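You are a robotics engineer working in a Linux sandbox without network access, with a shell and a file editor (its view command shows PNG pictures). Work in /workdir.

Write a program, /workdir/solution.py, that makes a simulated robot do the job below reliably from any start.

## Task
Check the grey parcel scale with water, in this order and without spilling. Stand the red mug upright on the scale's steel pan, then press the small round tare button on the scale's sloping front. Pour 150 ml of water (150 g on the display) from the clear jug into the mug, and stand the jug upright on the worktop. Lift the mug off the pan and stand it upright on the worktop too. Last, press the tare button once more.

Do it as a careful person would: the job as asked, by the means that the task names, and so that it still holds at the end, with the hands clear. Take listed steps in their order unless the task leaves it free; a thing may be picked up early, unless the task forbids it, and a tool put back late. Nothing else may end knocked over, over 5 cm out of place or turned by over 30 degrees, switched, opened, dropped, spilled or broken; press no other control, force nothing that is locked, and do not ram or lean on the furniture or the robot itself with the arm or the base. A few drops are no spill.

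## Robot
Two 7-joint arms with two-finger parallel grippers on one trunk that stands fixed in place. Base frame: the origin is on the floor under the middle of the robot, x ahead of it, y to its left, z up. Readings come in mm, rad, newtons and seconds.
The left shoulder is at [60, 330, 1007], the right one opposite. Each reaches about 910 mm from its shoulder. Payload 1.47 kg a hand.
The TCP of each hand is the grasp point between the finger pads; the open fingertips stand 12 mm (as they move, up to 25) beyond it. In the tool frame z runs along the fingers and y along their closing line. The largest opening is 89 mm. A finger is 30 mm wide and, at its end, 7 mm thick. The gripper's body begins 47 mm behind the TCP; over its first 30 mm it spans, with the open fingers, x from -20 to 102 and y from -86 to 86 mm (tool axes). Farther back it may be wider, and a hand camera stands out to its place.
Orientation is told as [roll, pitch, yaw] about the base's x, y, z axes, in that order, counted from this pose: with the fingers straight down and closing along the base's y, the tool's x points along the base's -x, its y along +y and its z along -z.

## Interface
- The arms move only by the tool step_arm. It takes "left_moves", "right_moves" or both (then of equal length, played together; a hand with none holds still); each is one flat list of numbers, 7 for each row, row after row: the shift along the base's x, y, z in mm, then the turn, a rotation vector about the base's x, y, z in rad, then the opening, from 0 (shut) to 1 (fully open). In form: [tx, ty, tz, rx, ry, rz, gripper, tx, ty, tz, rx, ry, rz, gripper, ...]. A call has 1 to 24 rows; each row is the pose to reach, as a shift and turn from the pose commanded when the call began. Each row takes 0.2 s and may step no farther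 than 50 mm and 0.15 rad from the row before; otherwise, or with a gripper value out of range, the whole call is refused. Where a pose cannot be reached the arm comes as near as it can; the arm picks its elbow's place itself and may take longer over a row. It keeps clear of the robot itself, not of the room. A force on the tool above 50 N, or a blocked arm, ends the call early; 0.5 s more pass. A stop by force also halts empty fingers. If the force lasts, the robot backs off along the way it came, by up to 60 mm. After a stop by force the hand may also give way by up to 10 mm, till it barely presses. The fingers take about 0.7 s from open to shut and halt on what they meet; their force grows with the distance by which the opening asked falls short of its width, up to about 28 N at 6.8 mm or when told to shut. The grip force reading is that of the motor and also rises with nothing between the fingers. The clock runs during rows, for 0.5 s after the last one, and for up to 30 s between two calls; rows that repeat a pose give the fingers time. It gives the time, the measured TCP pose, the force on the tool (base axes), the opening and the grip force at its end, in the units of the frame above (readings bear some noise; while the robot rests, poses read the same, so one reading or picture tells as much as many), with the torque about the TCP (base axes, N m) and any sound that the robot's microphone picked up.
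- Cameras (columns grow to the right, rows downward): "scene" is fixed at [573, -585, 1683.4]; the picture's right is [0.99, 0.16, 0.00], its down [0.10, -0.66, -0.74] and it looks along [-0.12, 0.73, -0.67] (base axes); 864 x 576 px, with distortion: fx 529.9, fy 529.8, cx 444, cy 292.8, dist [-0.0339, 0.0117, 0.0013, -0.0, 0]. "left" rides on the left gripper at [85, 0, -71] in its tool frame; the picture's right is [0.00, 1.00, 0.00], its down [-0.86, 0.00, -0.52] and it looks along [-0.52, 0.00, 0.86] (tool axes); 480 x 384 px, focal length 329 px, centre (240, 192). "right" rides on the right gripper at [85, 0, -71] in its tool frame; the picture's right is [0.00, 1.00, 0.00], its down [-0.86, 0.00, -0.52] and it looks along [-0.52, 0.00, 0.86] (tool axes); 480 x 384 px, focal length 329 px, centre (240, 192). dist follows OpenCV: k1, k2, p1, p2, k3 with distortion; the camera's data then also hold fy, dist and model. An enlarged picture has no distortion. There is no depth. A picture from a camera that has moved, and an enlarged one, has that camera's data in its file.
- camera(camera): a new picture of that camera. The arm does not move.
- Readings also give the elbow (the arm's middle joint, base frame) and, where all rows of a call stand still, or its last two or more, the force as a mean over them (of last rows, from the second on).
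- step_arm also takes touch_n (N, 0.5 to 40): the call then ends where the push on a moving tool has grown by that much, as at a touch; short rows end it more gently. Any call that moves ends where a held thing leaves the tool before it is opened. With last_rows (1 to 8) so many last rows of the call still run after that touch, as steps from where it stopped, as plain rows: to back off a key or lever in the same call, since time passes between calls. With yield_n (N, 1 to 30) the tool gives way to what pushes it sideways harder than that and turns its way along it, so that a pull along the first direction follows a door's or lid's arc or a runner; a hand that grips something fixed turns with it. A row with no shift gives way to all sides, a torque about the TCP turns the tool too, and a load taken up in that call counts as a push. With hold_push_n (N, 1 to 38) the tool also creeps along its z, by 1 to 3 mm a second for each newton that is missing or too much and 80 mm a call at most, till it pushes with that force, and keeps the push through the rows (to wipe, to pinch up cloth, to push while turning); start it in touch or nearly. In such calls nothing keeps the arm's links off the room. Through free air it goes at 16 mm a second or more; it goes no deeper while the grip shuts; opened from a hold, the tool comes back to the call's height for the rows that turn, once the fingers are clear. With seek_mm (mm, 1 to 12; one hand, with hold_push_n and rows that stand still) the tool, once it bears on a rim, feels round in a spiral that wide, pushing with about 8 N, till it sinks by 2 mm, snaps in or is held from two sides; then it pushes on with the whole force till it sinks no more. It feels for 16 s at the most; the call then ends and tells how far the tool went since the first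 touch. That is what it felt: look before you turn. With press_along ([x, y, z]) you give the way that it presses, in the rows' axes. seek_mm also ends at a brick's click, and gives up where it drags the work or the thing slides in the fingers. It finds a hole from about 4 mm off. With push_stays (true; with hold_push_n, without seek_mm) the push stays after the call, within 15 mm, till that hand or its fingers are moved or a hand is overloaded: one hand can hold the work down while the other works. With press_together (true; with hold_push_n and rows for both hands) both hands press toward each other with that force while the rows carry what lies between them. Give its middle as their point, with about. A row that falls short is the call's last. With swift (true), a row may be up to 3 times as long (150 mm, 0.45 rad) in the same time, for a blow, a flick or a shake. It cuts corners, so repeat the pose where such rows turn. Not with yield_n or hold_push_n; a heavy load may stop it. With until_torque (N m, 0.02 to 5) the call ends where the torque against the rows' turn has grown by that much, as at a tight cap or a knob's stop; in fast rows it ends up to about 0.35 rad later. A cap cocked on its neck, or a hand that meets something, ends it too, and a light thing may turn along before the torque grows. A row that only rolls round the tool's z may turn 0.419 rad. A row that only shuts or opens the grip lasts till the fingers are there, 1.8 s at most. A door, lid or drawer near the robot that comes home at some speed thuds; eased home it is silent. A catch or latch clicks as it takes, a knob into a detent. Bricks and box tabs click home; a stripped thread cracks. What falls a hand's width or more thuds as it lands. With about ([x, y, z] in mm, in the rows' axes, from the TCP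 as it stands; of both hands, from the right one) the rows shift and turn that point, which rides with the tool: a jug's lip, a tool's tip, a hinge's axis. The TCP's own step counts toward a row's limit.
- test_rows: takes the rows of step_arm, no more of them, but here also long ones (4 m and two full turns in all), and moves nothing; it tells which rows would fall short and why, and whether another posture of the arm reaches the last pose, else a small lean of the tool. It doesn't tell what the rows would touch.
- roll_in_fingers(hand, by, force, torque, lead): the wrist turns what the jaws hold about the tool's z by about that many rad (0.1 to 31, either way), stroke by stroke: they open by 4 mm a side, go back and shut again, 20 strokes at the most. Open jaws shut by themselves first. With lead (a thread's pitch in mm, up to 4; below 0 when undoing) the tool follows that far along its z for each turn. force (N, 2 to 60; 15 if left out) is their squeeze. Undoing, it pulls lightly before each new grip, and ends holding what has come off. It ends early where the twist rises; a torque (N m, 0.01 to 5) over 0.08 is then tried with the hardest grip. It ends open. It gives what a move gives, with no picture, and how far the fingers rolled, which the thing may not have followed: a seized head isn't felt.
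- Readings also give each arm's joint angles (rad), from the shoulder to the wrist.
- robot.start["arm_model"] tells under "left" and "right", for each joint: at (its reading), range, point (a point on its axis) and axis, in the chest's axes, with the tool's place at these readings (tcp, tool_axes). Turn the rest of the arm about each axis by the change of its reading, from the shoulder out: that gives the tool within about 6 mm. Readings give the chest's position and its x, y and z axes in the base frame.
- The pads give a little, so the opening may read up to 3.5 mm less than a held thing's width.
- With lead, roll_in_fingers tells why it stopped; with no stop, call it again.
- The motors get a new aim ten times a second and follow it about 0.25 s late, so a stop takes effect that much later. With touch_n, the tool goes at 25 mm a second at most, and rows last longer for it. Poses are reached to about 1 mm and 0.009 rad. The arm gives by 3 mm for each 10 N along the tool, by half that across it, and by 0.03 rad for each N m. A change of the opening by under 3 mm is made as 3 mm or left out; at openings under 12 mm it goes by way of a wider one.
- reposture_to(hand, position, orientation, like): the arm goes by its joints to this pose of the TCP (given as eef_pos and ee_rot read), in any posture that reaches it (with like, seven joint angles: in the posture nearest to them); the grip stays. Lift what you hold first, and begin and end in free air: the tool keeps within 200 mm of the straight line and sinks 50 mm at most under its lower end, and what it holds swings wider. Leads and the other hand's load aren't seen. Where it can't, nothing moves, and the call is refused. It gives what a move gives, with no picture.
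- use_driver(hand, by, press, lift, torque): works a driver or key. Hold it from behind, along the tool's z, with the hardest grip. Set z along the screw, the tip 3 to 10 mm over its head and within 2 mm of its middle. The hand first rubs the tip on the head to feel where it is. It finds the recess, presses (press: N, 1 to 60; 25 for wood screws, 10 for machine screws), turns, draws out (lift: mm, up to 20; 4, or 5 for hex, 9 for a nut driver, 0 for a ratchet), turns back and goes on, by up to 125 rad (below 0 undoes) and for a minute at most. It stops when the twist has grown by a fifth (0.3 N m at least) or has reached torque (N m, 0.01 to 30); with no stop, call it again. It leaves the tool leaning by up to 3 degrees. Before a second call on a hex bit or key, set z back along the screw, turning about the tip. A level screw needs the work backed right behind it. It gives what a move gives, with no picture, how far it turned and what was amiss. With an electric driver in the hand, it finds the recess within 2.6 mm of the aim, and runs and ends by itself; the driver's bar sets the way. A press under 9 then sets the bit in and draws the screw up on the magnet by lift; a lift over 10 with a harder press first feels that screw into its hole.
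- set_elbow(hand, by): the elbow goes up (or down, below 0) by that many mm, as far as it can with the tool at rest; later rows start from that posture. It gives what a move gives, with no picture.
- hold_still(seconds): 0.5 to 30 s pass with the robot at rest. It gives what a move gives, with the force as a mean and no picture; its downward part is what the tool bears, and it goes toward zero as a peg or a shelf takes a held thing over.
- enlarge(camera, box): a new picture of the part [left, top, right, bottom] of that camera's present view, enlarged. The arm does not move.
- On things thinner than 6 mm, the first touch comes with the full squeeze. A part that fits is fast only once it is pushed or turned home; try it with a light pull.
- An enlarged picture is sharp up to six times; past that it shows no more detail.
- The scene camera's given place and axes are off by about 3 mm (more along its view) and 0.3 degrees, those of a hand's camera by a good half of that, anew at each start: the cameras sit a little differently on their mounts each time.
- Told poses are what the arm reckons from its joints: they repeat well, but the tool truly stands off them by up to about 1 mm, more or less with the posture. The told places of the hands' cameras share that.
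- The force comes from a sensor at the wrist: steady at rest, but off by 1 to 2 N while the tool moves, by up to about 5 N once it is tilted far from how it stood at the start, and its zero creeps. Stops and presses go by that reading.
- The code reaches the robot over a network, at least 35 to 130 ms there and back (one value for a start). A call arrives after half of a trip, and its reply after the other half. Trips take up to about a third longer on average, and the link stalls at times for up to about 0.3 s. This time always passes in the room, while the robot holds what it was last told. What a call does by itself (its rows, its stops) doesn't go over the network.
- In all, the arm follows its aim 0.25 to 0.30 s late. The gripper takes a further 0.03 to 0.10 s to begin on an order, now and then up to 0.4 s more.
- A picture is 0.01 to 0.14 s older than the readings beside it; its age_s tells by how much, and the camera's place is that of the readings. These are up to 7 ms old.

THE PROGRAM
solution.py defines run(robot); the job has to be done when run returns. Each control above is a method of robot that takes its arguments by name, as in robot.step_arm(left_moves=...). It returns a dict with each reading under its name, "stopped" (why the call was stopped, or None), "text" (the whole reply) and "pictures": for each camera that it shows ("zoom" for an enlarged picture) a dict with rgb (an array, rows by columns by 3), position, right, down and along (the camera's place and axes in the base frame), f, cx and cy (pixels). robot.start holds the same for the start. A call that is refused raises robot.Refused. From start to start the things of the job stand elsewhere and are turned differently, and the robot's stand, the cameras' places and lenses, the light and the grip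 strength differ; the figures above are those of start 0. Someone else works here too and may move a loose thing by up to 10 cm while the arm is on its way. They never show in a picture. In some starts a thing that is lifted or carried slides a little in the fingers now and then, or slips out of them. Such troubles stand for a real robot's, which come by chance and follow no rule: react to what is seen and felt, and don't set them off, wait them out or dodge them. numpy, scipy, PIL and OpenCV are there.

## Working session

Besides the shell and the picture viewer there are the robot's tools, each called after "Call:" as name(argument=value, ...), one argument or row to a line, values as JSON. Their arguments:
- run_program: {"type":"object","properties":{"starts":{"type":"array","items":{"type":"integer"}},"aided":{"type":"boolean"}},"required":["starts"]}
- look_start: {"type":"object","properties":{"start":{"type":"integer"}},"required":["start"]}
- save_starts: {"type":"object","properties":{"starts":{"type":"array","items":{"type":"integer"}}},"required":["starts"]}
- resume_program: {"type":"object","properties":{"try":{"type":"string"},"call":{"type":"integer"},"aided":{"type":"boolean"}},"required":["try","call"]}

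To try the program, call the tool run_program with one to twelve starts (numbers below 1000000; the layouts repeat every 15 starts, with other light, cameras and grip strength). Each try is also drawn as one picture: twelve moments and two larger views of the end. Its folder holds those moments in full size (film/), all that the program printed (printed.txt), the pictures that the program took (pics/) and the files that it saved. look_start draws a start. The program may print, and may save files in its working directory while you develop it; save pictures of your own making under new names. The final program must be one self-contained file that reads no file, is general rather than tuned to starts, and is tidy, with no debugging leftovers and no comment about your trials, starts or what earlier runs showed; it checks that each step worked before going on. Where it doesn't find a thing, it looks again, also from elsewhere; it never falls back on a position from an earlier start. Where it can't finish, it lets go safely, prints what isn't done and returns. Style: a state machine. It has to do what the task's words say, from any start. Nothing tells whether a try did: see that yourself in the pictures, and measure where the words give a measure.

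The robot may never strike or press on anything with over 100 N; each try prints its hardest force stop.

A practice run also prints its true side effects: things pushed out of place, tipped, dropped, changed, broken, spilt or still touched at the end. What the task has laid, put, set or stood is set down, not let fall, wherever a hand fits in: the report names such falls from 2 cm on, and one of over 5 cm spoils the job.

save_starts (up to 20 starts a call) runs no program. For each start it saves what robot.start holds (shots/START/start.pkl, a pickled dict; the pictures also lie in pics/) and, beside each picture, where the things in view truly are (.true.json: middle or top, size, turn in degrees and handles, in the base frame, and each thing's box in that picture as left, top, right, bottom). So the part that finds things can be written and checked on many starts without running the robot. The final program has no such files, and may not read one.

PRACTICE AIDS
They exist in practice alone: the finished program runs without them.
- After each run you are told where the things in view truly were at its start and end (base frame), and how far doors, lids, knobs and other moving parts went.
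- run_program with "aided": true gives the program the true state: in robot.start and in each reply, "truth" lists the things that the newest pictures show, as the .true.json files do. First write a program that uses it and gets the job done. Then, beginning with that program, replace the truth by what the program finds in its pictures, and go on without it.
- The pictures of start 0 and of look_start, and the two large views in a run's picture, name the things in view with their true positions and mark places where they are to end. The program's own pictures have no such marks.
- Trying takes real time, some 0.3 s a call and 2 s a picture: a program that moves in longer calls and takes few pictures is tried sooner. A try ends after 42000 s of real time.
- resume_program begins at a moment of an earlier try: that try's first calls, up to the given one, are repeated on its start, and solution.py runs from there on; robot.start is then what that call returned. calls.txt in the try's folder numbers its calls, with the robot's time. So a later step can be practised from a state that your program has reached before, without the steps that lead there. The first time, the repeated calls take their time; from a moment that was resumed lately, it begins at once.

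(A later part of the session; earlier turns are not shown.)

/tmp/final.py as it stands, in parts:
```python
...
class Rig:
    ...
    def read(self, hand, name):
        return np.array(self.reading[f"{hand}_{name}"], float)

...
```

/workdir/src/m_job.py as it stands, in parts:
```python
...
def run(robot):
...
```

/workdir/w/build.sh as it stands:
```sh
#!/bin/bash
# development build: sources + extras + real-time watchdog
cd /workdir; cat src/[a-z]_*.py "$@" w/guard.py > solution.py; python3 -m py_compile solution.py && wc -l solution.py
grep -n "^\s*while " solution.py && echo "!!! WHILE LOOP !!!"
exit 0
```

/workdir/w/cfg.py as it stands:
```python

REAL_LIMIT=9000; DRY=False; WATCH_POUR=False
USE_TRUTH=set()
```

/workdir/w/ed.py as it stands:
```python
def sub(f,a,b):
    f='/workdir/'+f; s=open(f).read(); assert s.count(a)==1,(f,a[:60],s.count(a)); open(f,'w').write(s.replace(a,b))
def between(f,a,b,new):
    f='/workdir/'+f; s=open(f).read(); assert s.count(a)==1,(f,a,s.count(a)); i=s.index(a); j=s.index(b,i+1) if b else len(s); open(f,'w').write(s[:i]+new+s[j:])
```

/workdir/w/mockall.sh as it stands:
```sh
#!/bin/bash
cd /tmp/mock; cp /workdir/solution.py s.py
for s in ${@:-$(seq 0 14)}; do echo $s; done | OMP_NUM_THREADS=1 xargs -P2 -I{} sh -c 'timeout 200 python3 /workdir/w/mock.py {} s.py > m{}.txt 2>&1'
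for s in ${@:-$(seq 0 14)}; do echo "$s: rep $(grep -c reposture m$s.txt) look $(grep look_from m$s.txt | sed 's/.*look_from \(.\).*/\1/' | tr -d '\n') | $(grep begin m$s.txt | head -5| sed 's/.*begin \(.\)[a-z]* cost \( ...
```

```bash
cd /workdir && sed -n '/^# -* the job/,$p' src/m_job.py
```

```text
# ---------------------------------------------------------------- the job

EMPTY_JUG_GRAMS = 890
WATER_HELD = ((0, 25, 75, 145, 235, 330, 440, 550, 790, 1160), (89, 86, 83, 80, 77, 74, 71, 68, 62, 50))  # ml at tilts
ML_PER_DEGREE = 30
LOOK_TIME = 0.12                    # seconds that a reading of the display takes
RUN_ON_TIME = 0.55                  # seconds for which the water runs on when the jug is tilted back
DISPLAY_STEP = 5                    # grams
ELBOW_ROOM = 220                    # a jug that is nearer to the mug than this may be in the hand's way


class Job(Handling):
    """The states. Each does its step, checks it and returns the name of the next state."""

    def __init__(self, robot):
        super().__init__(robot)
        self.mug_home = None                # where the mug stood on the worktop
        self.brimming = None                # the tilt at which the water in the jug is about to run
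        self.seat = None                    # the jug's pose in the tool's frame as the pouring begins
        self.display_camera = None
        self.tared, self.poured, self.spilt = False, False, False

    def survey(self):
        self.park_both()
        self.find_everything()
        self.mug_home = self.things["mug"][:3, 3]
        return "take_mug"

    # ------------------------------------------------ the mug

    def mug_is_placed(self):
        """Whether the mug stands upright where it belongs: on the pan, or after the pouring on the worktop."""
        x, y, z = apply(inv(self.scale), self.things["mug"][:3, 3])
        there = z < -PAN_HEIGHT / 2 if self.poured else abs(x) < 110 and -85 < y < 20 and abs(z) < 25
        return there and not has_fallen(self.things["mug"])

    def mug_spots(self, ground):
        """Places for the mug's foot, with their costs."""
        if ground == "scale":
            return [(apply(self.scale, [x, y, 0]), cost) for x, y, cost in ((0, -40, 0), (60, -50, 0.6))]
        x, y, _ = apply(inv(self.scale), self.mug_home)
        places = ((x, y, 0), (x, -320, 0.3), (x - 60, -300, 0.6), (150, -310, 0.8), (200, -370, 1.2))
        return [(self.on_worktop(x, y), cost) for x, y, cost in places]

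    def from_mug(self, point):
        return norm((point - apply(self.things["mug"], MUG_MIDDLE))[:2])

    def plan_mug_carrying(self, hand, ground, rests=stood_mugs, tried=(0, 12, 30, 70)):
        """Ways to take the mug and to rest it on the ground. The holds are tried in batches, the best first."""
        arm, room, spots = self.rig.arms[hand], self.room(hand), self.mug_spots(ground)
        holds = self.ranked(hand, mug_taking(arm, room, righting=rests is stood_mugs))
        for first, last in zip(tried, tried[1:]):
            ways = []
            for hold, (spot, cost) in itertools.product(holds[first:last], spots):
                ways += mug_carrying(room, hold, [(end, cost + more) for end, more in rests(arm, hold, spot)])
            ways = self.ranked(hand, ways)
            if ways:
                return ways
        return []

    def leading_on(self, ways, name, plan, **others):
        """The best of the ways to put the thing elsewhere, such that plan(hand) then has a way for one of the hands."""
        things, ends = self.things, {(way.put @ way.held).round().astype(int).tobytes(): way for way in ways[::-1]}
        try:
            for way in sorted(ends.values(), key=lambda way: way.cost)[:30]:
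                self.things = {**things, **others, name: way.put @ way.held}
                if any(map(plan, HANDS)):
                    return [way]
        finally:
            self.things = things
        return []

    def plan_mug_turning(self, hand):
        """Ways to lay a fallen mug down elsewhere, so that it can be stood up from there."""
        self.park(hand)
        return self.leading_on(self.plan_mug_carrying(hand, "worktop", laid_mugs), "mug",
                               functools.partial(self.plan_mug_carrying, ground="worktop", tried=(0, 3)))

    def after_mug(self):
        return "take_jug" if self.tared and not self.poured else "tare"

    def take_mug(self):
        mug = self.find("mug", closely="mug" not in self.measured)
        if self.mug_is_placed():
            return self.after_mug()
        self.spilt |= has_fallen(mug) and "mug" in self.filled
        # Where it can't be done in one go, the mug is first put elsewhere on the worktop, for another grasp.
        grounds = ("worktop",) if self.poured else ("scale", "worktop")
        plans = [functools.partial(self.plan_mug_carrying, ground=ground) for ground in grounds]
        plans += [self.plan_mug_turning] * has_fallen(mug)
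        if self.from_mug(self.things["jug"][:3, 3]) < ELBOW_ROOM:
            plans.append(self.plan_jug_shifting)
        if "shift" in self.begin(plans, "carry the mug").legs:
            return "shift_jug"
        self.pick_up("mug", 1.5)
        return "stand_mug"

    def stand_mug(self):
        self.carry(self.way.legs["carry"].poses, mm=20, degrees=4)
        self.set_down(self.way.put)
        self.find("mug")
        return self.after_mug() if self.mug_is_placed() else "take_mug"

    # ------------------------------------------------ the button

    def tare(self):
        self.refresh_scale()
        way = self.begin([lambda hand: self.ranked(hand, press_ways(self.scale))], "press the button")
        button, normal, press = apply(self.scale, BUTTON), self.scale[:3, :3] @ SLOPE, way.press
        sightings = (find_button(view, self.scale) for view in self.eyes.pictures(button[None], 45, 1))
        press = shift(next((seen for seen in sightings if seen is not None), button) - button) @ press
        self.retreat = shift(self.rig.aim[way.hand][:3, 3] - way.press[:3, 3])
        self.rig.move(way.hand, [shift(15 * normal) @ press], mm=18, touch_n=8)
        for force in (6, 8, 10, 12):
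            stopped = self.rig.follow(way.hand, [shift(-20 * normal) @ press], mm=2, touch_n=force)
            if not stopped or "click" in self.rig.reading["text"]:
                break
        self.draw_back()
        grams = self.find_display_camera()[1]
        if grams != 0:
            raise Trouble(f"the display shows {grams} g after the press")
        self.tared = True
        return "clear" if self.poured else "take_jug"

    # ------------------------------------------------ the jug

    def plan_pouring(self, hand):
        return self.ranked(hand, pour_ways(self.rig.arms[hand], self.room(hand), self.eyes.outlook("scene").eye))

    def plan_jug_shifting(self, hand):
        """Ways to stand the jug clear of the mug, and such that it can be taken for pouring."""
        self.park(hand)
        jug = self.things["jug"][:3, 3]
        spots = [jug] + [self.on_worktop(x, y) for x, y in itertools.product((-70, 30, 200, 280), (-310, -400))]
        spots = [(spot, norm(spot - jug) / 300 + 1000 / self.from_mug(spot))
                 for spot in spots if self.from_mug(spot) > min(self.from_mug(jug) + 25, ELBOW_ROOM)]
        mug = self.things["mug"] if self.mug_is_placed() else self.scale @ shift(-40 * Y) @ turn(Z, -90)
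        ways = self.ranked(hand, jug_shifting(self.room(hand), spots))
        return self.leading_on(ways, "jug", self.plan_pouring, mug=mug)

    def shift_jug(self):
        self.pick_up("jug", 6)
        self.carry(self.way.legs["shift"].poses, mm=18, degrees=3)
        self.set_down(self.way.put)
        self.find("jug")
        return "take_mug"

    def take_jug(self):
        self.find("mug")
        if not self.mug_is_placed():
            return "take_mug"
        self.find("jug", closely=True)
        if "shift" in self.begin([self.plan_pouring, self.plan_jug_shifting], "pour").legs:
            return "shift_jug"
        water = self.pick_up("jug", 6) / 9.81e-3 - EMPTY_JUG_GRAMS
        self.brimming = float(np.interp(water, *WATER_HELD))
        self.held = self.way.held @ turn(Y, -TILTED_SAG, HANDLE_BAR)
        return "aim"

    def glance_at_held_jug(self):
        """Finds how the jug sits in the fingers, if a camera looks into its mouth, and returns that view; or None."""
        jug = self.load_pose()
        sag = turn(Y, np.interp(lean_of(jug), (0, 50), (TILTED_SAG - UPRIGHT_SAG, 0)), HANDLE_BAR)
        cameras = [c for c in ("scene", other(self.busy)) if squareness(jug @ sag, self.eyes.outlook(c).eye) > 0.3]
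        for view in self.eyes.pictures(apply(jug @ sag, RIMS["jug"]), 110, 0.6, cameras):
            seen = find_held_jug(view, jug @ sag)
            if seen is not None:
                self.held = inv(self.rig.tool(self.busy)) @ seen @ inv(sag)
                return view
        return None

    def inspect_held_jug(self):
        """The same, with the free hand's camera where the others don't show it; tells whether it is found."""
        if self.glance_at_held_jug():
            return True
        jug = self.load_pose()
        return any(self.look_from(apply(jug, RIMS["jug"][::3]), toward, (350, 460, 600), ("mug",), 42)
                   and self.glance_at_held_jug() for toward in (jug[:3, 2], jug[:3, 2] + Z))

    def pouring_tool(self, tilt, spare=0):
        return pouring_jug(self.things["mug"], self.way.heading, tilt, spare) @ inv(self.held)

    def see_spout(self):
        """Finds how the jug sits in the fingers: here, or else farther and farther back along the way it came."""
        trail = self.trail
        if self.inspect_held_jug():
            return
        for back_to in (len(trail) // 2, len(self.way.legs["lift"].poses), 2):
            self.park(other(self.busy))
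            self.carry_back(back_to)
            if self.inspect_held_jug():
                self.park(other(self.busy))
                return self.carry(trail[back_to + 1:], mm=18, degrees=3)
        raise Trouble("the jug's spout isn't seen")

    def aim(self):
        self.carry(self.way.legs["carry"].poses, mm=18, degrees=3)
        if not self.confirm("mug"):
            self.inspect("mug")
            self.park(other(self.busy))
        if not self.mug_is_placed():
            raise Trouble("the mug has been moved")
        self.carry([self.pouring_tool(tilt, 25) for tilt in (46, 52)], mm=10, degrees=2)
        self.see_spout()
        arm = self.rig.arms[self.busy]
        poses = [self.pouring_tool(tilt, 10) for tilt in (55, 60)] + [self.pouring_tool(tilt) for tilt in (70, 80, 90)]
        tools, links = arm.balls(arm.track(poses, self.rig.joints(self.busy)))
        self.display_camera, _ = self.find_display_camera([*links, *carry_balls(tools @ self.held, BALLS["jug"])])
        self.carry([self.pouring_tool(min(61, self.brimming - 12), 8)], mm=10, degrees=2)
        self.glance_at_held_jug()
        self.seat = self.held
        return "pour"

    def grams(self):
        for _ in range(4):
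            grams = self.eyes.grams(self.display_camera, self.scale)
            if grams is not None:
                return grams
        raise Trouble("the display can't be read")

    def tilt_to(self, tilt, degrees=3.0):
        """Tilts the jug by up to degrees a row. The first rows also make up for a slide in the fingers."""
        here = self.rig.aim[self.busy]
        now = lean_of(here @ self.held)
        first, *rest = map(self.pouring_tool, np.linspace(now, tilt, int(abs(tilt - now) / degrees) + 2)[1:])
        rows = int(np.degrees(norm(step_between(here, first)[1])) / (degrees + 2)) + 1
        self.check_hold(self.rig.step(self.busy, line(here, first, rows) + rest))

    def follow_lip(self):
        """Keeps track of the lip as the jug creeps sideways in the fingers, by its shift across the line of sight."""
        aside, self.held = (inv(self.seat) @ self.held)[1, 3], self.seat
        jug, view = self.load_pose(), self.glance_at_held_jug()
        if view:
            sight = unit(apply(inv(jug), view.eye) - LIP)
            across = Y - sight[1] * sight
            crept = (apply(inv(self.seat) @ self.held, LIP) - LIP) @ across / (across @ across + 0.06) - aside
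            aside += np.sign(crept) * np.clip(abs(crept) - 2, 0, 8)
        self.held = self.seat @ shift(aside * Y)

    def let_run(self):
        """Tilts the jug on, ever more slowly, till the last of the water trickles in."""
        tilt, readings = self.brimming - 2, []
        self.follow_lip()
        self.tilt_to(tilt)
        self.follow_lip()
        now = self.rig.reading["time"]
        for _ in range(200):
            grams = self.grams()
            now = max(now, self.rig.reading["time"]) + LOOK_TIME
            readings.append((now, grams))
            times, amounts = (np.array(readings) - [now, 0]).T
            recent = times >= min(-2.2, times[-3:][0])
            flow, amount = np.polyfit(times[recent], amounts[recent], 1) if len(times) > 2 else (0, grams)
            if grams + RUN_ON_TIME * max(flow, 0) >= TARGET_GRAMS:
                break
            missing = TARGET_GRAMS - DISPLAY_STEP / 2 - np.clip(amount, grams - DISPLAY_STEP / 2, grams + 1)
            if tilt > min(self.brimming + 12 + (grams - amounts[0]) / 20, POUR_END + 5):
                raise Trouble("the water doesn't reach the mug")
            if missing > 1.4 * flow:
                wanted = np.clip(missing / 2.8, 5, 22)
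                tilt += np.clip(0.8 * flow / ML_PER_DEGREE + 0.06 * (wanted - flow), -1.5, 1.2)
                self.tilt_to(tilt)
                if missing > 30:
                    self.follow_lip()
        self.brimming = tilt - 1

    def pour(self):
        grams = self.grams()
        if grams >= TARGET_GRAMS:
            self.poured = True
            print(f"The display shows {grams} g" + (", which is too much." if grams > TARGET_GRAMS else "."))
            return "stand_jug"
        self.filled.add("mug")
        try:
            self.let_run()
        finally:
            if self.load:
                self.tilt_to(58, 4)
        self.rig.wait(1)
        return "pour"

    def stand_jug(self):
        self.put_back()
        self.find("jug")
        return "take_mug"

    def clear(self):
        self.park_both()
        self.find("jug")
        self.find("mug")
        self.park_both()
        return "done" if self.mug_is_placed() else "take_mug"


# For each state: what is left undone if it fails for good, and the state that tries it again.
STATES = {
    "survey": ("finding the mug, the jug and the scale", "survey"),
    "take_mug": ("taking the mug", "take_mug"),
    "stand_mug": ("standing the mug in its place", "take_mug"),
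    "shift_jug": ("standing the jug in a handier place", "take_mug"),
    "tare": ("pressing the tare button", "tare"),
    "take_jug": ("taking the jug", "take_jug"),
    "aim": ("bringing the jug over the mug", "take_jug"),
    "pour": ("pouring 150 g", "take_jug"),
    "stand_jug": ("standing the jug on the worktop", "take_mug"),
    "clear": ("the last look at the mug and the jug", "clear"),
}
MOST_STEPS, MOST_TROUBLES = 60, 7


def run(robot):
    job, state, troubles = Job(robot), "survey", collections.Counter()
    for _ in range(MOST_STEPS):
        try:
            state = getattr(job, state)()
        except Trouble as trouble:
            print(f"{STATES[state][0]}: {trouble}")
            troubles[state] += 1
            if troubles[state] >= MOST_TROUBLES:
                break
            state = STATES[state][1]
            get_clear(job)
        if state == "done":
            break
    get_clear(job)
    if job.spilt:
        print("Not done: working without a spill. The mug fell over with water in it.")
    elif job.dropped:
        print(f"Water may be spilt: the {' and the '.join(sorted(job.dropped))} slipped out with water inside.")
    print("The last step is done." if state == "done" else f"Not done: {STATES[state][0]}, and the steps after it.")


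def get_clear(job):
    try:
        job.let_go()
    except Trouble as trouble:
        print(f"getting the hand clear: {trouble}")
```

```bash
cd /workdir && cat > /tmp/e.py <<'EOF'
import sys,re; sys.path.insert(0,'/workdir/w')
from ed import *
f='src/m_job.py'
s=open('/workdir/'+f).read().replace('ELBOW_ROOM = 220 ','HAND_ROOM = 220  ').replace('ELBOW_ROOM','HAND_ROOM')
i=s.index('def get_clear'); gc=s[i:].rstrip('\n')+'\n'; s=s[:i].rstrip('\n')+'\n'
s=s.replace('def run(robot):\n',gc+'\n\ndef run(robot):\n    """Goes from state to state. After a trouble, the hand gets clear and the step is tried again."""\n')
open('/workdir/'+f,'w').write(s)
EOF
python3 /tmp/e.py; w/build.sh w/cfg.py w/shadow.py && timeout 200 w/mockall.sh 0 5 | cut -c1-200; python3 w/final.py; cp solution.py w/solution_final_040.py; cp -r src src_bak_040; grep -n -i "truth\|pickle\|open(\|debug\|trial\|start [0-9]" solution.py; tail -32 solution.py
```

```text
2231 solution.py
0: rep 1 look lll | l1.7o89p60 l2.6o0p73 l1.4o44p14 l2.7o89p72 l2.8o0p85  | The display shows 150 g.;The last step is done.; 19 s, robot time 202;
5: rep 0 look rll | l1.5o89p45 l3.7o0p51 l1.6o44p14 l1.9o89p45 l4.5o0p51  | The display shows 150 g.;The last step is done.; 12 s, robot time 202;
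2102 lines; long: [] while: 0
unused local laid_mugs {'arm'}
undefined set()
}
MOST_STEPS, MOST_TROUBLES = 60, 7


def get_clear(job):
    try:
        job.let_go()
    except Trouble as trouble:
        print(f"getting the hand clear: {trouble}")


def run(robot):
    """Goes from state to state. After a trouble, the hand gets clear and the step is tried again."""
    job, state, troubles = Job(robot), "survey", collections.Counter()
    for _ in range(MOST_STEPS):
        try:
            state = getattr(job, state)()
        except Trouble as trouble:
            print(f"{STATES[state][0]}: {trouble}")
            troubles[state] += 1
            if troubles[state] >= MOST_TROUBLES:
                break
            state = STATES[state][1]
            get_clear(job)
        if state == "done":
            break
    get_clear(job)
    if job.spilt:
        print("Not done: working without a spill. The mug fell over with water in it.")
    elif job.dropped:
        print(f"Water may be spilt: the {' and the '.join(sorted(job.dropped))} slipped out with water inside.")
    print("The last step is done." if state == "done" else f"Not done: {STATES[state][0]}, and the steps after it.")
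```

Call:
run_program(
  starts=[400,401,402,403,404,405,406,407],
)

```text
start 400: the program ran to its end; ended at 316 s after 240 calls; force stops 0; side effects: none; picture: runs/040_start400/film.png
truly, at the start (base frame, mm): mug middle [602.0, -80.0, 957.0], turned -99.0 degrees; parcel scale pan top [684.0, 285.0, 1015.0], turned -45.0 degrees; parcel scale tare button middle [611.0, 127.0, 974.0], slid to -0.0 (shut 0.0, open 2.0); water jug middle [388.0, 18.0, 1015.0], turned 102.0 degrees; short worktop top [679.0, 85.0, 910.0], turned 45.0 degrees; parcel scale middle [670.0, 271.0, 1120.0], turned -45.0 degrees
truly, at the end (base frame, mm): mug middle [612.0, -80.0, 957.0], turned -77.0 degrees; parcel scale pan top [684.0, 285.0, 1015.0], turned -45.0 degrees; parcel scale tare button middle [611.0, 127.0, 974.0], slid to -0.0 (shut 0.0, open 2.0); water jug middle [386.0, 22.0, 1015.0], turned 96.0 degrees; short worktop top [679.0, 85.0, 910.0], turned 45.0 degrees
truly, parts that move: parcel scale tare button slides from 0 (shut) to 2 (open) mm: -0 at the start, -0 to 1.4 on the way, -0 at the end
The display shows 150 g.
The last step is done.

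start 401: the program ran to its end; ended at 280 s after 221 calls; force stops 0; side effects: none; picture: runs/040_start401/film.png
truly, at the start (base frame, mm): mug middle [398.0, -80.0, 957.0], turned 0.0 degrees; parcel scale pan top [715.0, 108.0, 1015.0], turned -90.0 degrees; parcel scale tare button middle [551.0, 48.0, 974.0], slid to -0.0 (shut 0.0, open 2.0); water jug middle [333.0, 139.0, 1015.0], turned -148.0 degrees; short worktop top [590.0, -70.0, 910.0], turned 0.0 degrees; parcel scale middle [695.0, 108.0, 1120.0], turned -90.0 degrees
truly, at the end (base frame, mm): mug middle [396.0, -80.0, 957.0], turned 0.0 degrees; parcel scale pan top [715.0, 108.0, 1015.0], turned -90.0 degrees; parcel scale tare button middle [551.0, 48.0, 974.0], slid to -0.0 (shut 0.0, open 2.0); water jug middle [333.0, 137.0, 1015.0], turned -149.0 degrees; short worktop top [590.0, -70.0, 910.0], turned 0.0 degrees
truly, parts that move: parcel scale tare button slides from 0 (shut) to 2 (open) mm: -0 at the start, -0 to 1.6 on the way, -0 at the end
The display shows 150 g.
The last step is done.

start 402: the program ran to its end; ended at 278 s after 217 calls; force stops 0; side effects: none; picture: runs/040_start402/film.png
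truly, at the start (base frame, mm): mug middle [609.0, -90.0, 957.0], turned 109.0 degrees; parcel scale pan top [730.0, 239.0, 1015.0], turned -45.0 degrees; parcel scale tare button middle [657.0, 81.0, 974.0], slid to -0.0 (shut 0.0, open 2.0); water jug middle [412.0, 97.0, 1015.0], turned -132.0 degrees
truly, at the end (base frame, mm): mug middle [598.0, -101.0, 957.0], turned 150.0 degrees; parcel scale pan top [730.0, 239.0, 1015.0], turned -45.0 degrees; parcel scale tare button middle [657.0, 81.0, 974.0], slid to -0.0 (shut 0.0, open 2.0); water jug middle [413.0, 97.0, 1015.0], turned -131.0 degrees
truly, parts that move: parcel scale tare button slides from 0 (shut) to 2 (open) mm: -0 at the start, -0 to 1.4 on the way, -0 at the end
The display shows 150 g.
The last step is done.

start 403: the program ran to its end; ended at 264 s after 235 calls; force stops 0; side effects: none; picture: runs/040_start403/film.png
truly, at the start (base frame, mm): mug middle [585.0, -65.0, 957.0], turned 45.0 degrees; parcel scale pan top [677.0, 292.0, 1015.0], turned -45.0 degrees; parcel scale tare button middle [604.0, 134.0, 974.0], slid to -0.0 (shut 0.0, open 2.0); water jug middle [446.0, 39.0, 1015.0], turned 111.0 degrees; short worktop top [679.0, 85.0, 910.0], turned 45.0 degrees
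truly, at the end (base frame, mm): mug middle [558.0, -129.0, 957.0], turned -79.0 degrees; parcel scale pan top [677.0, 292.0, 1015.0], turned -45.0 degrees; parcel scale tare button middle [604.0, 134.0, 974.0], slid to -0.0 (shut 0.0, open 2.0); water jug middle [440.0, 38.0, 1015.0], turned 106.0 degrees; short worktop top [679.0, 85.0, 910.0], turned 45.0 degrees
truly, parts that move: parcel scale tare button slides from 0 (shut) to 2 (open) mm: -0 at the start, -0 to 1.7 on the way, -0 at the end
The display shows 150 g.
The last step is done.

start 404: the program ran to its end; ended at 309 s after 261 calls; force stops 0; side effects: none; picture: runs/040_start404/film.png
truly, at the start (base frame, mm): mug middle [620.0, -80.0, 957.0], turned 67.0 degrees; parcel scale pan top [694.0, 275.0, 1015.0], turned -45.0 degrees; parcel scale tare button middle [620.0, 117.0, 974.0], slid to -0.0 (shut 0.0, open 2.0); water jug middle [484.0, 35.0, 1015.0], turned 140.0 degrees; parcel scale middle [680.0, 261.0, 1120.0], turned -45.0 degrees
truly, at the end (base frame, mm): mug middle [616.0, -84.0, 957.0], turned 91.0 degrees; parcel scale pan top [694.0, 275.0, 1015.0], turned -45.0 degrees; parcel scale tare button middle [620.0, 117.0, 974.0], slid to -0.0 (shut 0.0, open 2.0); water jug middle [481.0, 37.0, 1015.0], turned 139.0 degrees
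truly, parts that move: parcel scale tare button slides from 0 (shut) to 2 (open) mm: -0 at the start, -0 to 1.9 on the way, -0 at the end
The display shows 150 g.
taking the mug: the mug has not come up with the hand
setting the load down: the mug has slipped out of the fingers
Water may be spilt: the mug slipped out with water inside.
The last step is done.

start 405: the program ran to its end; ended at 287 s after 214 calls; force stops 0; side effects: none; picture: runs/040_start405/film.png
truly, at the start (base frame, mm): mug middle [538.0, 36.0, 957.0], turned -92.0 degrees; parcel scale pan top [626.0, 414.0, 1015.0], turned -45.0 degrees; parcel scale tare button middle [553.0, 255.0, 974.0], slid to -0.0 (shut 0.0, open 2.0); water jug middle [367.0, 162.0, 1015.0], turned 165.0 degrees; short worktop top [679.0, 155.0, 910.0], turned 45.0 degrees
truly, at the end (base frame, mm): mug middle [554.0, 40.0, 957.0], turned -39.0 degrees; parcel scale pan top [626.0, 414.0, 1015.0], turned -45.0 degrees; parcel scale tare button middle [553.0, 255.0, 974.0], slid to -0.0 (shut 0.0, open 2.0); water jug middle [365.0, 159.0, 1015.0], turned 163.0 degrees; short worktop top [679.0, 155.0, 910.0], turned 45.0 degrees
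truly, parts that move: parcel scale tare button slides from 0 (shut) to 2 (open) mm: -0 at the start, -0 to 1.7 on the way, -0 at the end
The display shows 150 g.
The last step is done.

start 406: the program ran to its end; ended at 298 s after 228 calls; force stops 0; side effects: none; picture: runs/040_start406/film.png
truly, at the start (base frame, mm): mug middle [619.0, 4.0, 957.0], turned 57.0 degrees; parcel scale pan top [699.0, 341.0, 1015.0], turned -45.0 degrees; parcel scale tare button middle [625.0, 183.0, 974.0], slid to -0.0 (shut 0.0, open 2.0); water jug middle [442.0, 13.0, 1015.0], turned 41.0 degrees
truly, at the end (base frame, mm): mug middle [620.0, 0.0, 957.0], turned 57.0 degrees; parcel scale pan top [699.0, 341.0, 1015.0], turned -45.0 degrees; parcel scale tare button middle [625.0, 183.0, 974.0], slid to -0.0 (shut 0.0, open 2.0); water jug middle [443.0, 15.0, 1015.0], turned 33.0 degrees
truly, parts that move: parcel scale tare button slides from 0 (shut) to 2 (open) mm: -0 at the start, -0 to 1.2 on the way, -0 at the end
The display shows 150 g.
The last step is done.

start 407: the program ran to its end; ended at 259 s after 217 calls; force stops 0; side effects: none; picture: runs/040_start407/film.png
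truly, at the start (base frame, mm): mug middle [667.0, -90.0, 957.0], turned -95.0 degrees; parcel scale pan top [750.0, 290.0, 1015.0], turned -45.0 degrees; parcel scale tare button middle [676.0, 132.0, 974.0], slid to -0.0 (shut 0.0, open 2.0); water jug middle [484.0, 95.0, 1015.0], turned -162.0 degrees; short worktop top [750.0, 85.0, 910.0], turned 45.0 degrees
truly, at the end (base frame, mm): mug middle [682.0, -86.0, 957.0], turned -35.0 degrees; parcel scale pan top [750.0, 290.0, 1015.0], turned -45.0 degrees; parcel scale tare button middle [676.0, 132.0, 974.0], slid to -0.0 (shut 0.0, open 2.0); water jug middle [483.0, 93.0, 1015.0], turned -162.0 degrees; short worktop top [750.0, 85.0, 910.0], turned 45.0 degrees
truly, parts that move: parcel scale tare button slides from 0 (shut) to 2 (open) mm: -0 at the start, -0 to 1.1 on the way, -0 at the end
The display shows 150 g.
The last step is done.
```

View /workdir/runs/040_start404/film.png

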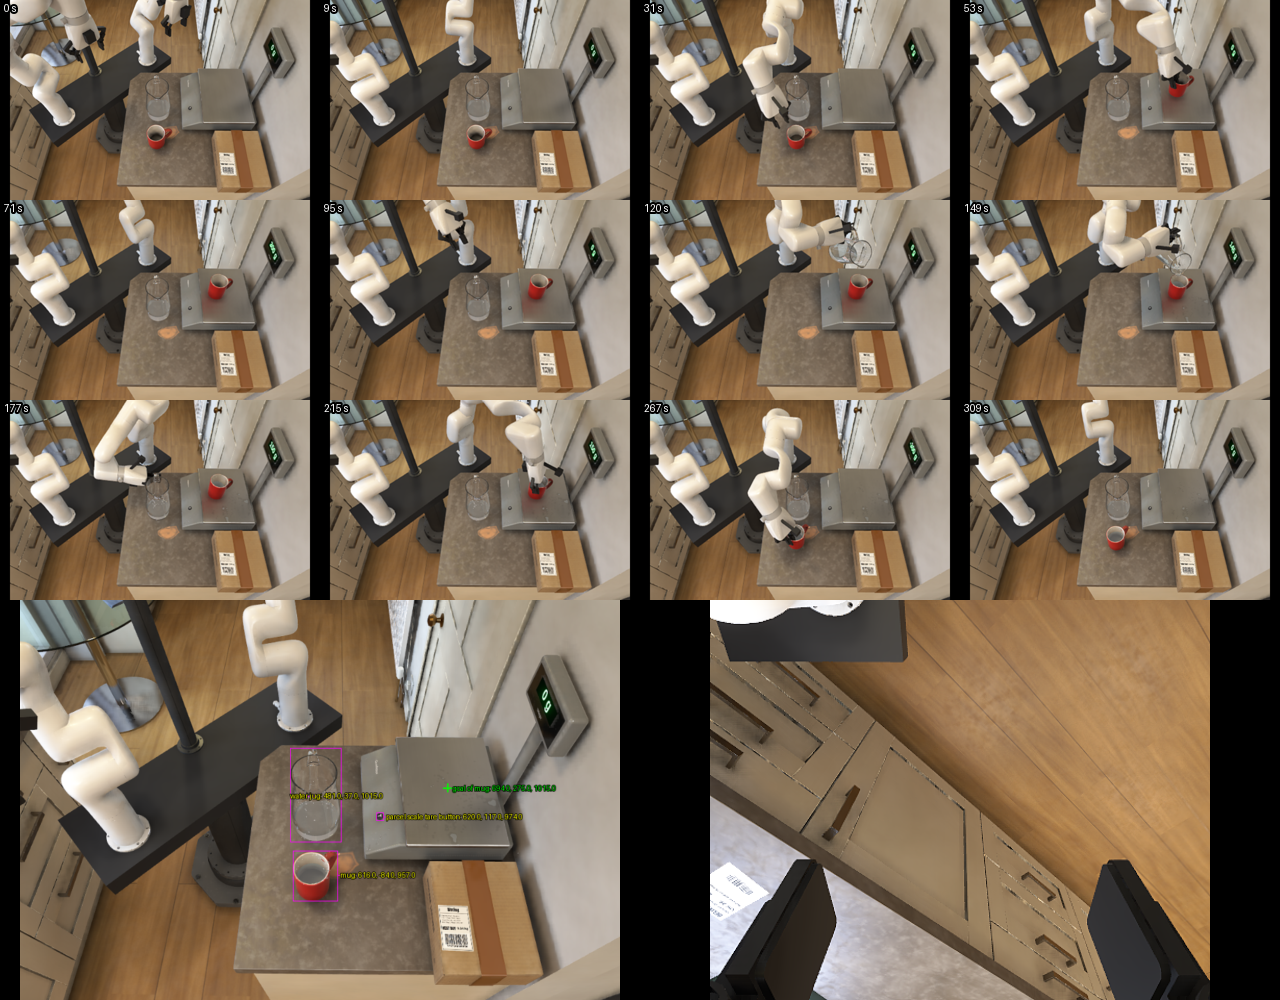

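```bash
cd /workdir; tail -75 runs/040_start404/calls.txt | awk '{printf "%s:%s:%s ",$1,$2,$4}'; echo; ls runs/040_start404/pics | grep png | tail -24 | tr '\n' ' '; cat w/mp.py
```

```text
187:183.8:step_arm 188:186.8:step_arm 189:189.8:step_arm 190:191.6:step_arm 191:191.7:enlarge 192:191.9:enlarge 193:201.9:reposture_to 194:205.9:step_arm 195:207.2:step_arm 196:208.2:hold_still 197:208.3:camera 198:208.6:enlarge 199:211.4:step_arm 200:211.5:camera 201:214.6:step_arm 202:214.6:camera 203:216.5:step_arm 204:218.3:step_arm 205:219.4:hold_still 206:220.2:step_arm 207:221.6:step_arm 208:224.4:step_arm 209:226.2:step_arm 210:228.5:step_arm 211:228.6:camera 212:230.2:enlarge 213:239.9:step_arm 214:242.0:step_arm 215:243.1:hold_still 216:243.2:camera 217:243.5:enlarge 218:246.3:step_arm 219:246.4:camera 220:249.4:step_arm 221:249.5:enlarge 222:250.9:step_arm 223:252.7:step_arm 224:253.8:hold_still 225:259.4:step_arm 226:260.2:step_arm 227:261.3:hold_still 228:262.1:step_arm 229:263.0:step_arm 230:263.8:step_arm 231:264.6:step_arm 232:265.4:step_arm 233:267.0:step_arm 234:267.8:step_arm 235:268.8:step_arm 236:270.4:step_arm 237:271.2:step_arm 238:272.0:step_arm 239:272.8:step_arm 240:273.6:step_arm 241:274.4:step_arm 242:275.2:step_arm 243:277.2:step_arm 244:280.0:step_arm 245:281.9:step_arm 246:281.9:camera 247:282.2:enlarge 248:282.5:enlarge 249:287.5:step_arm 250:288.9:step_arm 251:290.6:step_arm 252:294.0:step_arm 253:294.1:enlarge 254:297.9:step_arm 255:300.7:step_arm 256:303.1:step_arm 257:303.2:enlarge 258:307.6:step_arm 259:309.0:step_arm 260:309.1:enlarge 261:309.3:enlarge 
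178_zoom.png 180_zoom.png 182_zoom.png 184_zoom.png 188_zoom.png 216_zoom.png 217_zoom.png 223_left.png 224_zoom.png 226_left.png 229_left.png 239_left.png 240_zoom.png 245_left.png 246_zoom.png 248_left.png 250_zoom.png 278_left.png 279_zoom.png 280_zoom.png 285_zoom.png 290_zoom.png 293_zoom.png 294_zoom.png import sys,glob
from PIL import Image,ImageDraw
def mp(files,out='w/a.png',cols=4,size=420):
    rows=(len(files)+cols-1)//cols
    W=Image.new('RGB',(cols*size,rows*size))
    for i,f in enumerate(files):
        im=Image.open(f).convert('RGB'); im.thumbnail((size,size)) if max(im.size)>size else None
        k=size/max(im.size); im=im.resize((int(im.width*k),int(im.height*k)))
        ImageDraw.Draw(im).text((3,3),f.split('/')[1][-8:]+' '+f.split('/')[-1],fill=(255,255,0))
        W.paste(im,((i%cols)*size,(i//cols)*size))
    W.save(out)
if __name__=='__main__':
    fs=[]
    for a in sys.argv[1:]:
        r,n=a.split(':')
        for k in n.split(','):
            fs+=glob.glob(f'runs/{r}/pics/{int(k):03d}_*.png')
    mp(fs)
```

```bash
cd /workdir && python3 w/mp.py 040_start404:217,223,229,239,240,248,278,279
```

```text
(no output)
```

View /workdir/w/a.png

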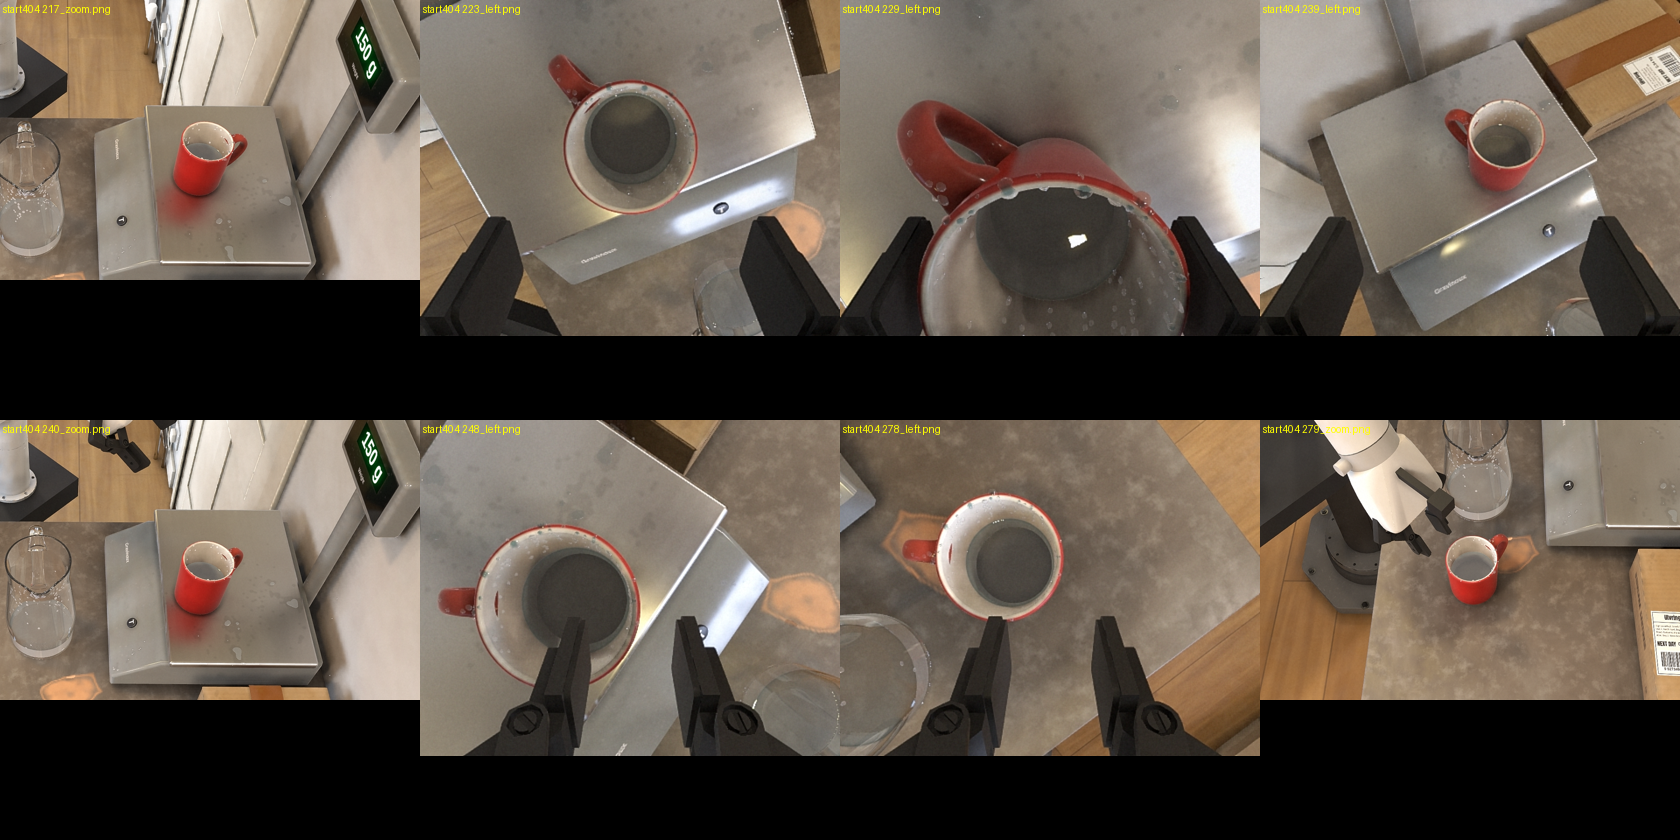

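```bash
cd /workdir && cat > w/pan.py <<'EOF'
# the pan at the end of each try
import sys,glob,cv2,numpy as np,json
ims=[]
for r in sorted(glob.glob('/workdir/runs/%s_start*'%sys.argv[1])):
    Z=sorted(glob.glob(r+'/pics/*_left.png')+glob.glob(r+'/pics/*_right.png'))
    calls=[l.split() for l in open(r+'/calls.txt') if l[0].isdigit()]
    L=sorted(glob.glob(r+'/pics/*_left.png')); n=[int(f.split('/')[-1][:3]) for f in L]
    A=sorted(int(f.split('/')[-1][:3]) for f in glob.glob(r+'/pics/*.png'))
    gaps=[(b-a,b) for a,b in zip(A,A[1:]) if b-a>=15]; after=gaps[-2][1]
    trip=[f for f,k in zip(L,n) if k>=after and any(0<m-k<=4 for m in n)]
    im=cv2.resize(cv2.imread(trip[0] if trip else L[-2]),(400,320),interpolation=cv2.INTER_AREA); cv2.putText(im,r[-3:],(4,16),0,.6,(0,255,255),2); ims.append(im)
ims+=[ims[0]*0]*(-len(ims)%4)
cv2.imwrite('/workdir/w/b.png',np.vstack([np.hstack(ims[i:i+4]) for i in range(0,len(ims),4)]))
EOF
python3 w/pan.py 040; ls runs/040_start404/pics | grep png | sed -n 25,90p | tr '\n' ' '; awk '$2>=120 && $2<=160 {printf "%s:%s:%s ",$1,$2,substr($4,1,4)}' runs/040_start404/calls.txt
```

```text
077_left.png 078_zoom.png 084_zoom.png 085_zoom.png 088_zoom.png 090_zoom.png 096_zoom.png 099_zoom.png 100_zoom.png 102_zoom.png 103_zoom.png 104_zoom.png 106_zoom.png 107_zoom.png 109_zoom.png 110_zoom.png 113_zoom.png 114_zoom.png 116_zoom.png 117_zoom.png 119_zoom.png 120_zoom.png 122_zoom.png 123_zoom.png 125_zoom.png 126_zoom.png 128_zoom.png 129_zoom.png 131_zoom.png 132_zoom.png 135_zoom.png 136_zoom.png 138_zoom.png 139_zoom.png 141_zoom.png 142_zoom.png 144_zoom.png 145_zoom.png 146_zoom.png 148_zoom.png 150_zoom.png 151_zoom.png 152_zoom.png 154_zoom.png 155_zoom.png 156_zoom.png 157_zoom.png 158_zoom.png 159_zoom.png 160_zoom.png 162_zoom.png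 163_zoom.png 164_zoom.png 167_zoom.png 168_zoom.png 170_zoom.png 171_zoom.png 174_zoom.png 176_zoom.png 178_zoom.png 180_zoom.png 182_zoom.png 184_zoom.png 188_zoom.png 216_zoom.png 217_zoom.png 81:120.0:step 82:120.0:enla 83:120.2:enla 84:122.0:step 85:122.1:enla 86:122.3:enla 87:122.4:enla 88:123.9:step 89:124.0:enla 90:124.1:enla 91:125.7:step 92:125.8:enla 93:126.0:enla 94:126.8:step 95:126.8:enla 96:127.0:enla 97:127.8:step 98:127.9:enla 99:128.1:enla 100:128.9:step 101:129.0:enla 102:129.1:enla 103:130.0:step 104:130.0:enla 105:130.2:enla 106:131.0:step 107:131.1:enla 108:131.2:enla 109:132.1:step 110:132.2:enla 111:132.3:enla 112:133.1:step 113:133.2:enla 114:133.4:enla 115:134.2:step 116:134.3:enla 117:134.4:enla 118:135.2:step 119:135.3:enla 120:135.5:enla 121:136.3:step 122:136.4:enla 123:136.6:enla 124:137.4:step 125:137.5:enla 126:137.6:enla 127:137.7:enla 128:138.6:step 129:138.6:enla 130:139.5:step 131:139.6:enla 132:139.7:enla 133:139.8:enla 134:140.6:step 135:140.7:enla 136:140.8:enla 137:140.9:enla 138:141.0:enla 139:141.1:enla 140:141.2:enla 141:141.3:enla 142:141.4:enla 143:141.5:enla 144:141.6:enla 145:143.5:step 146:145.1:hold 147:145.1:enla 148:145.2:enla 149:147.7:step 150:147.8:enla 151:148.0:enla 152:148.9:step 153:149.0:enla 154:149.8:step 155:149.9:enla 156:150.8:step 157:150.8:enla 158:151.7:step 159:151.8:enla 160:152.6:step 161:152.7:enla 162:153.5:step 163:153.6:enla 164:155.5:step 165:157.1:hold 166:157.2:enla 
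```

View /workdir/w/b.png

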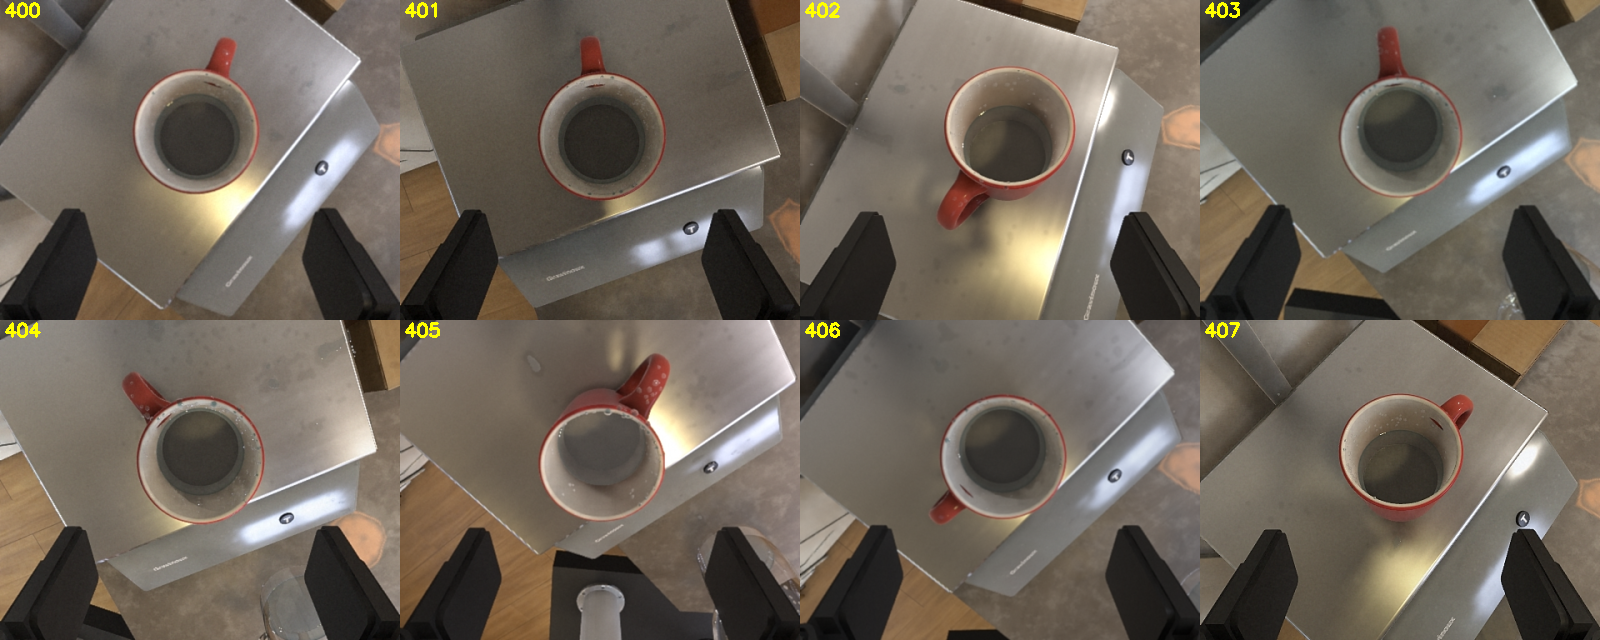

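```bash
cd /workdir && cmp solution.py w/solution_final_040.py && echo same; wc solution.py; ls; ls runs 2>/dev/null | tail -5
```

```text
same
  2102  13117 105204 solution.py
__pycache__
pics
runs
shots
solution.py
src
src_bak_028
src_bak_030
src_bak_032
src_bak_035
src_bak_040
src_old
start0
w
040_start403
040_start404
040_start405
040_start406
040_start407
```

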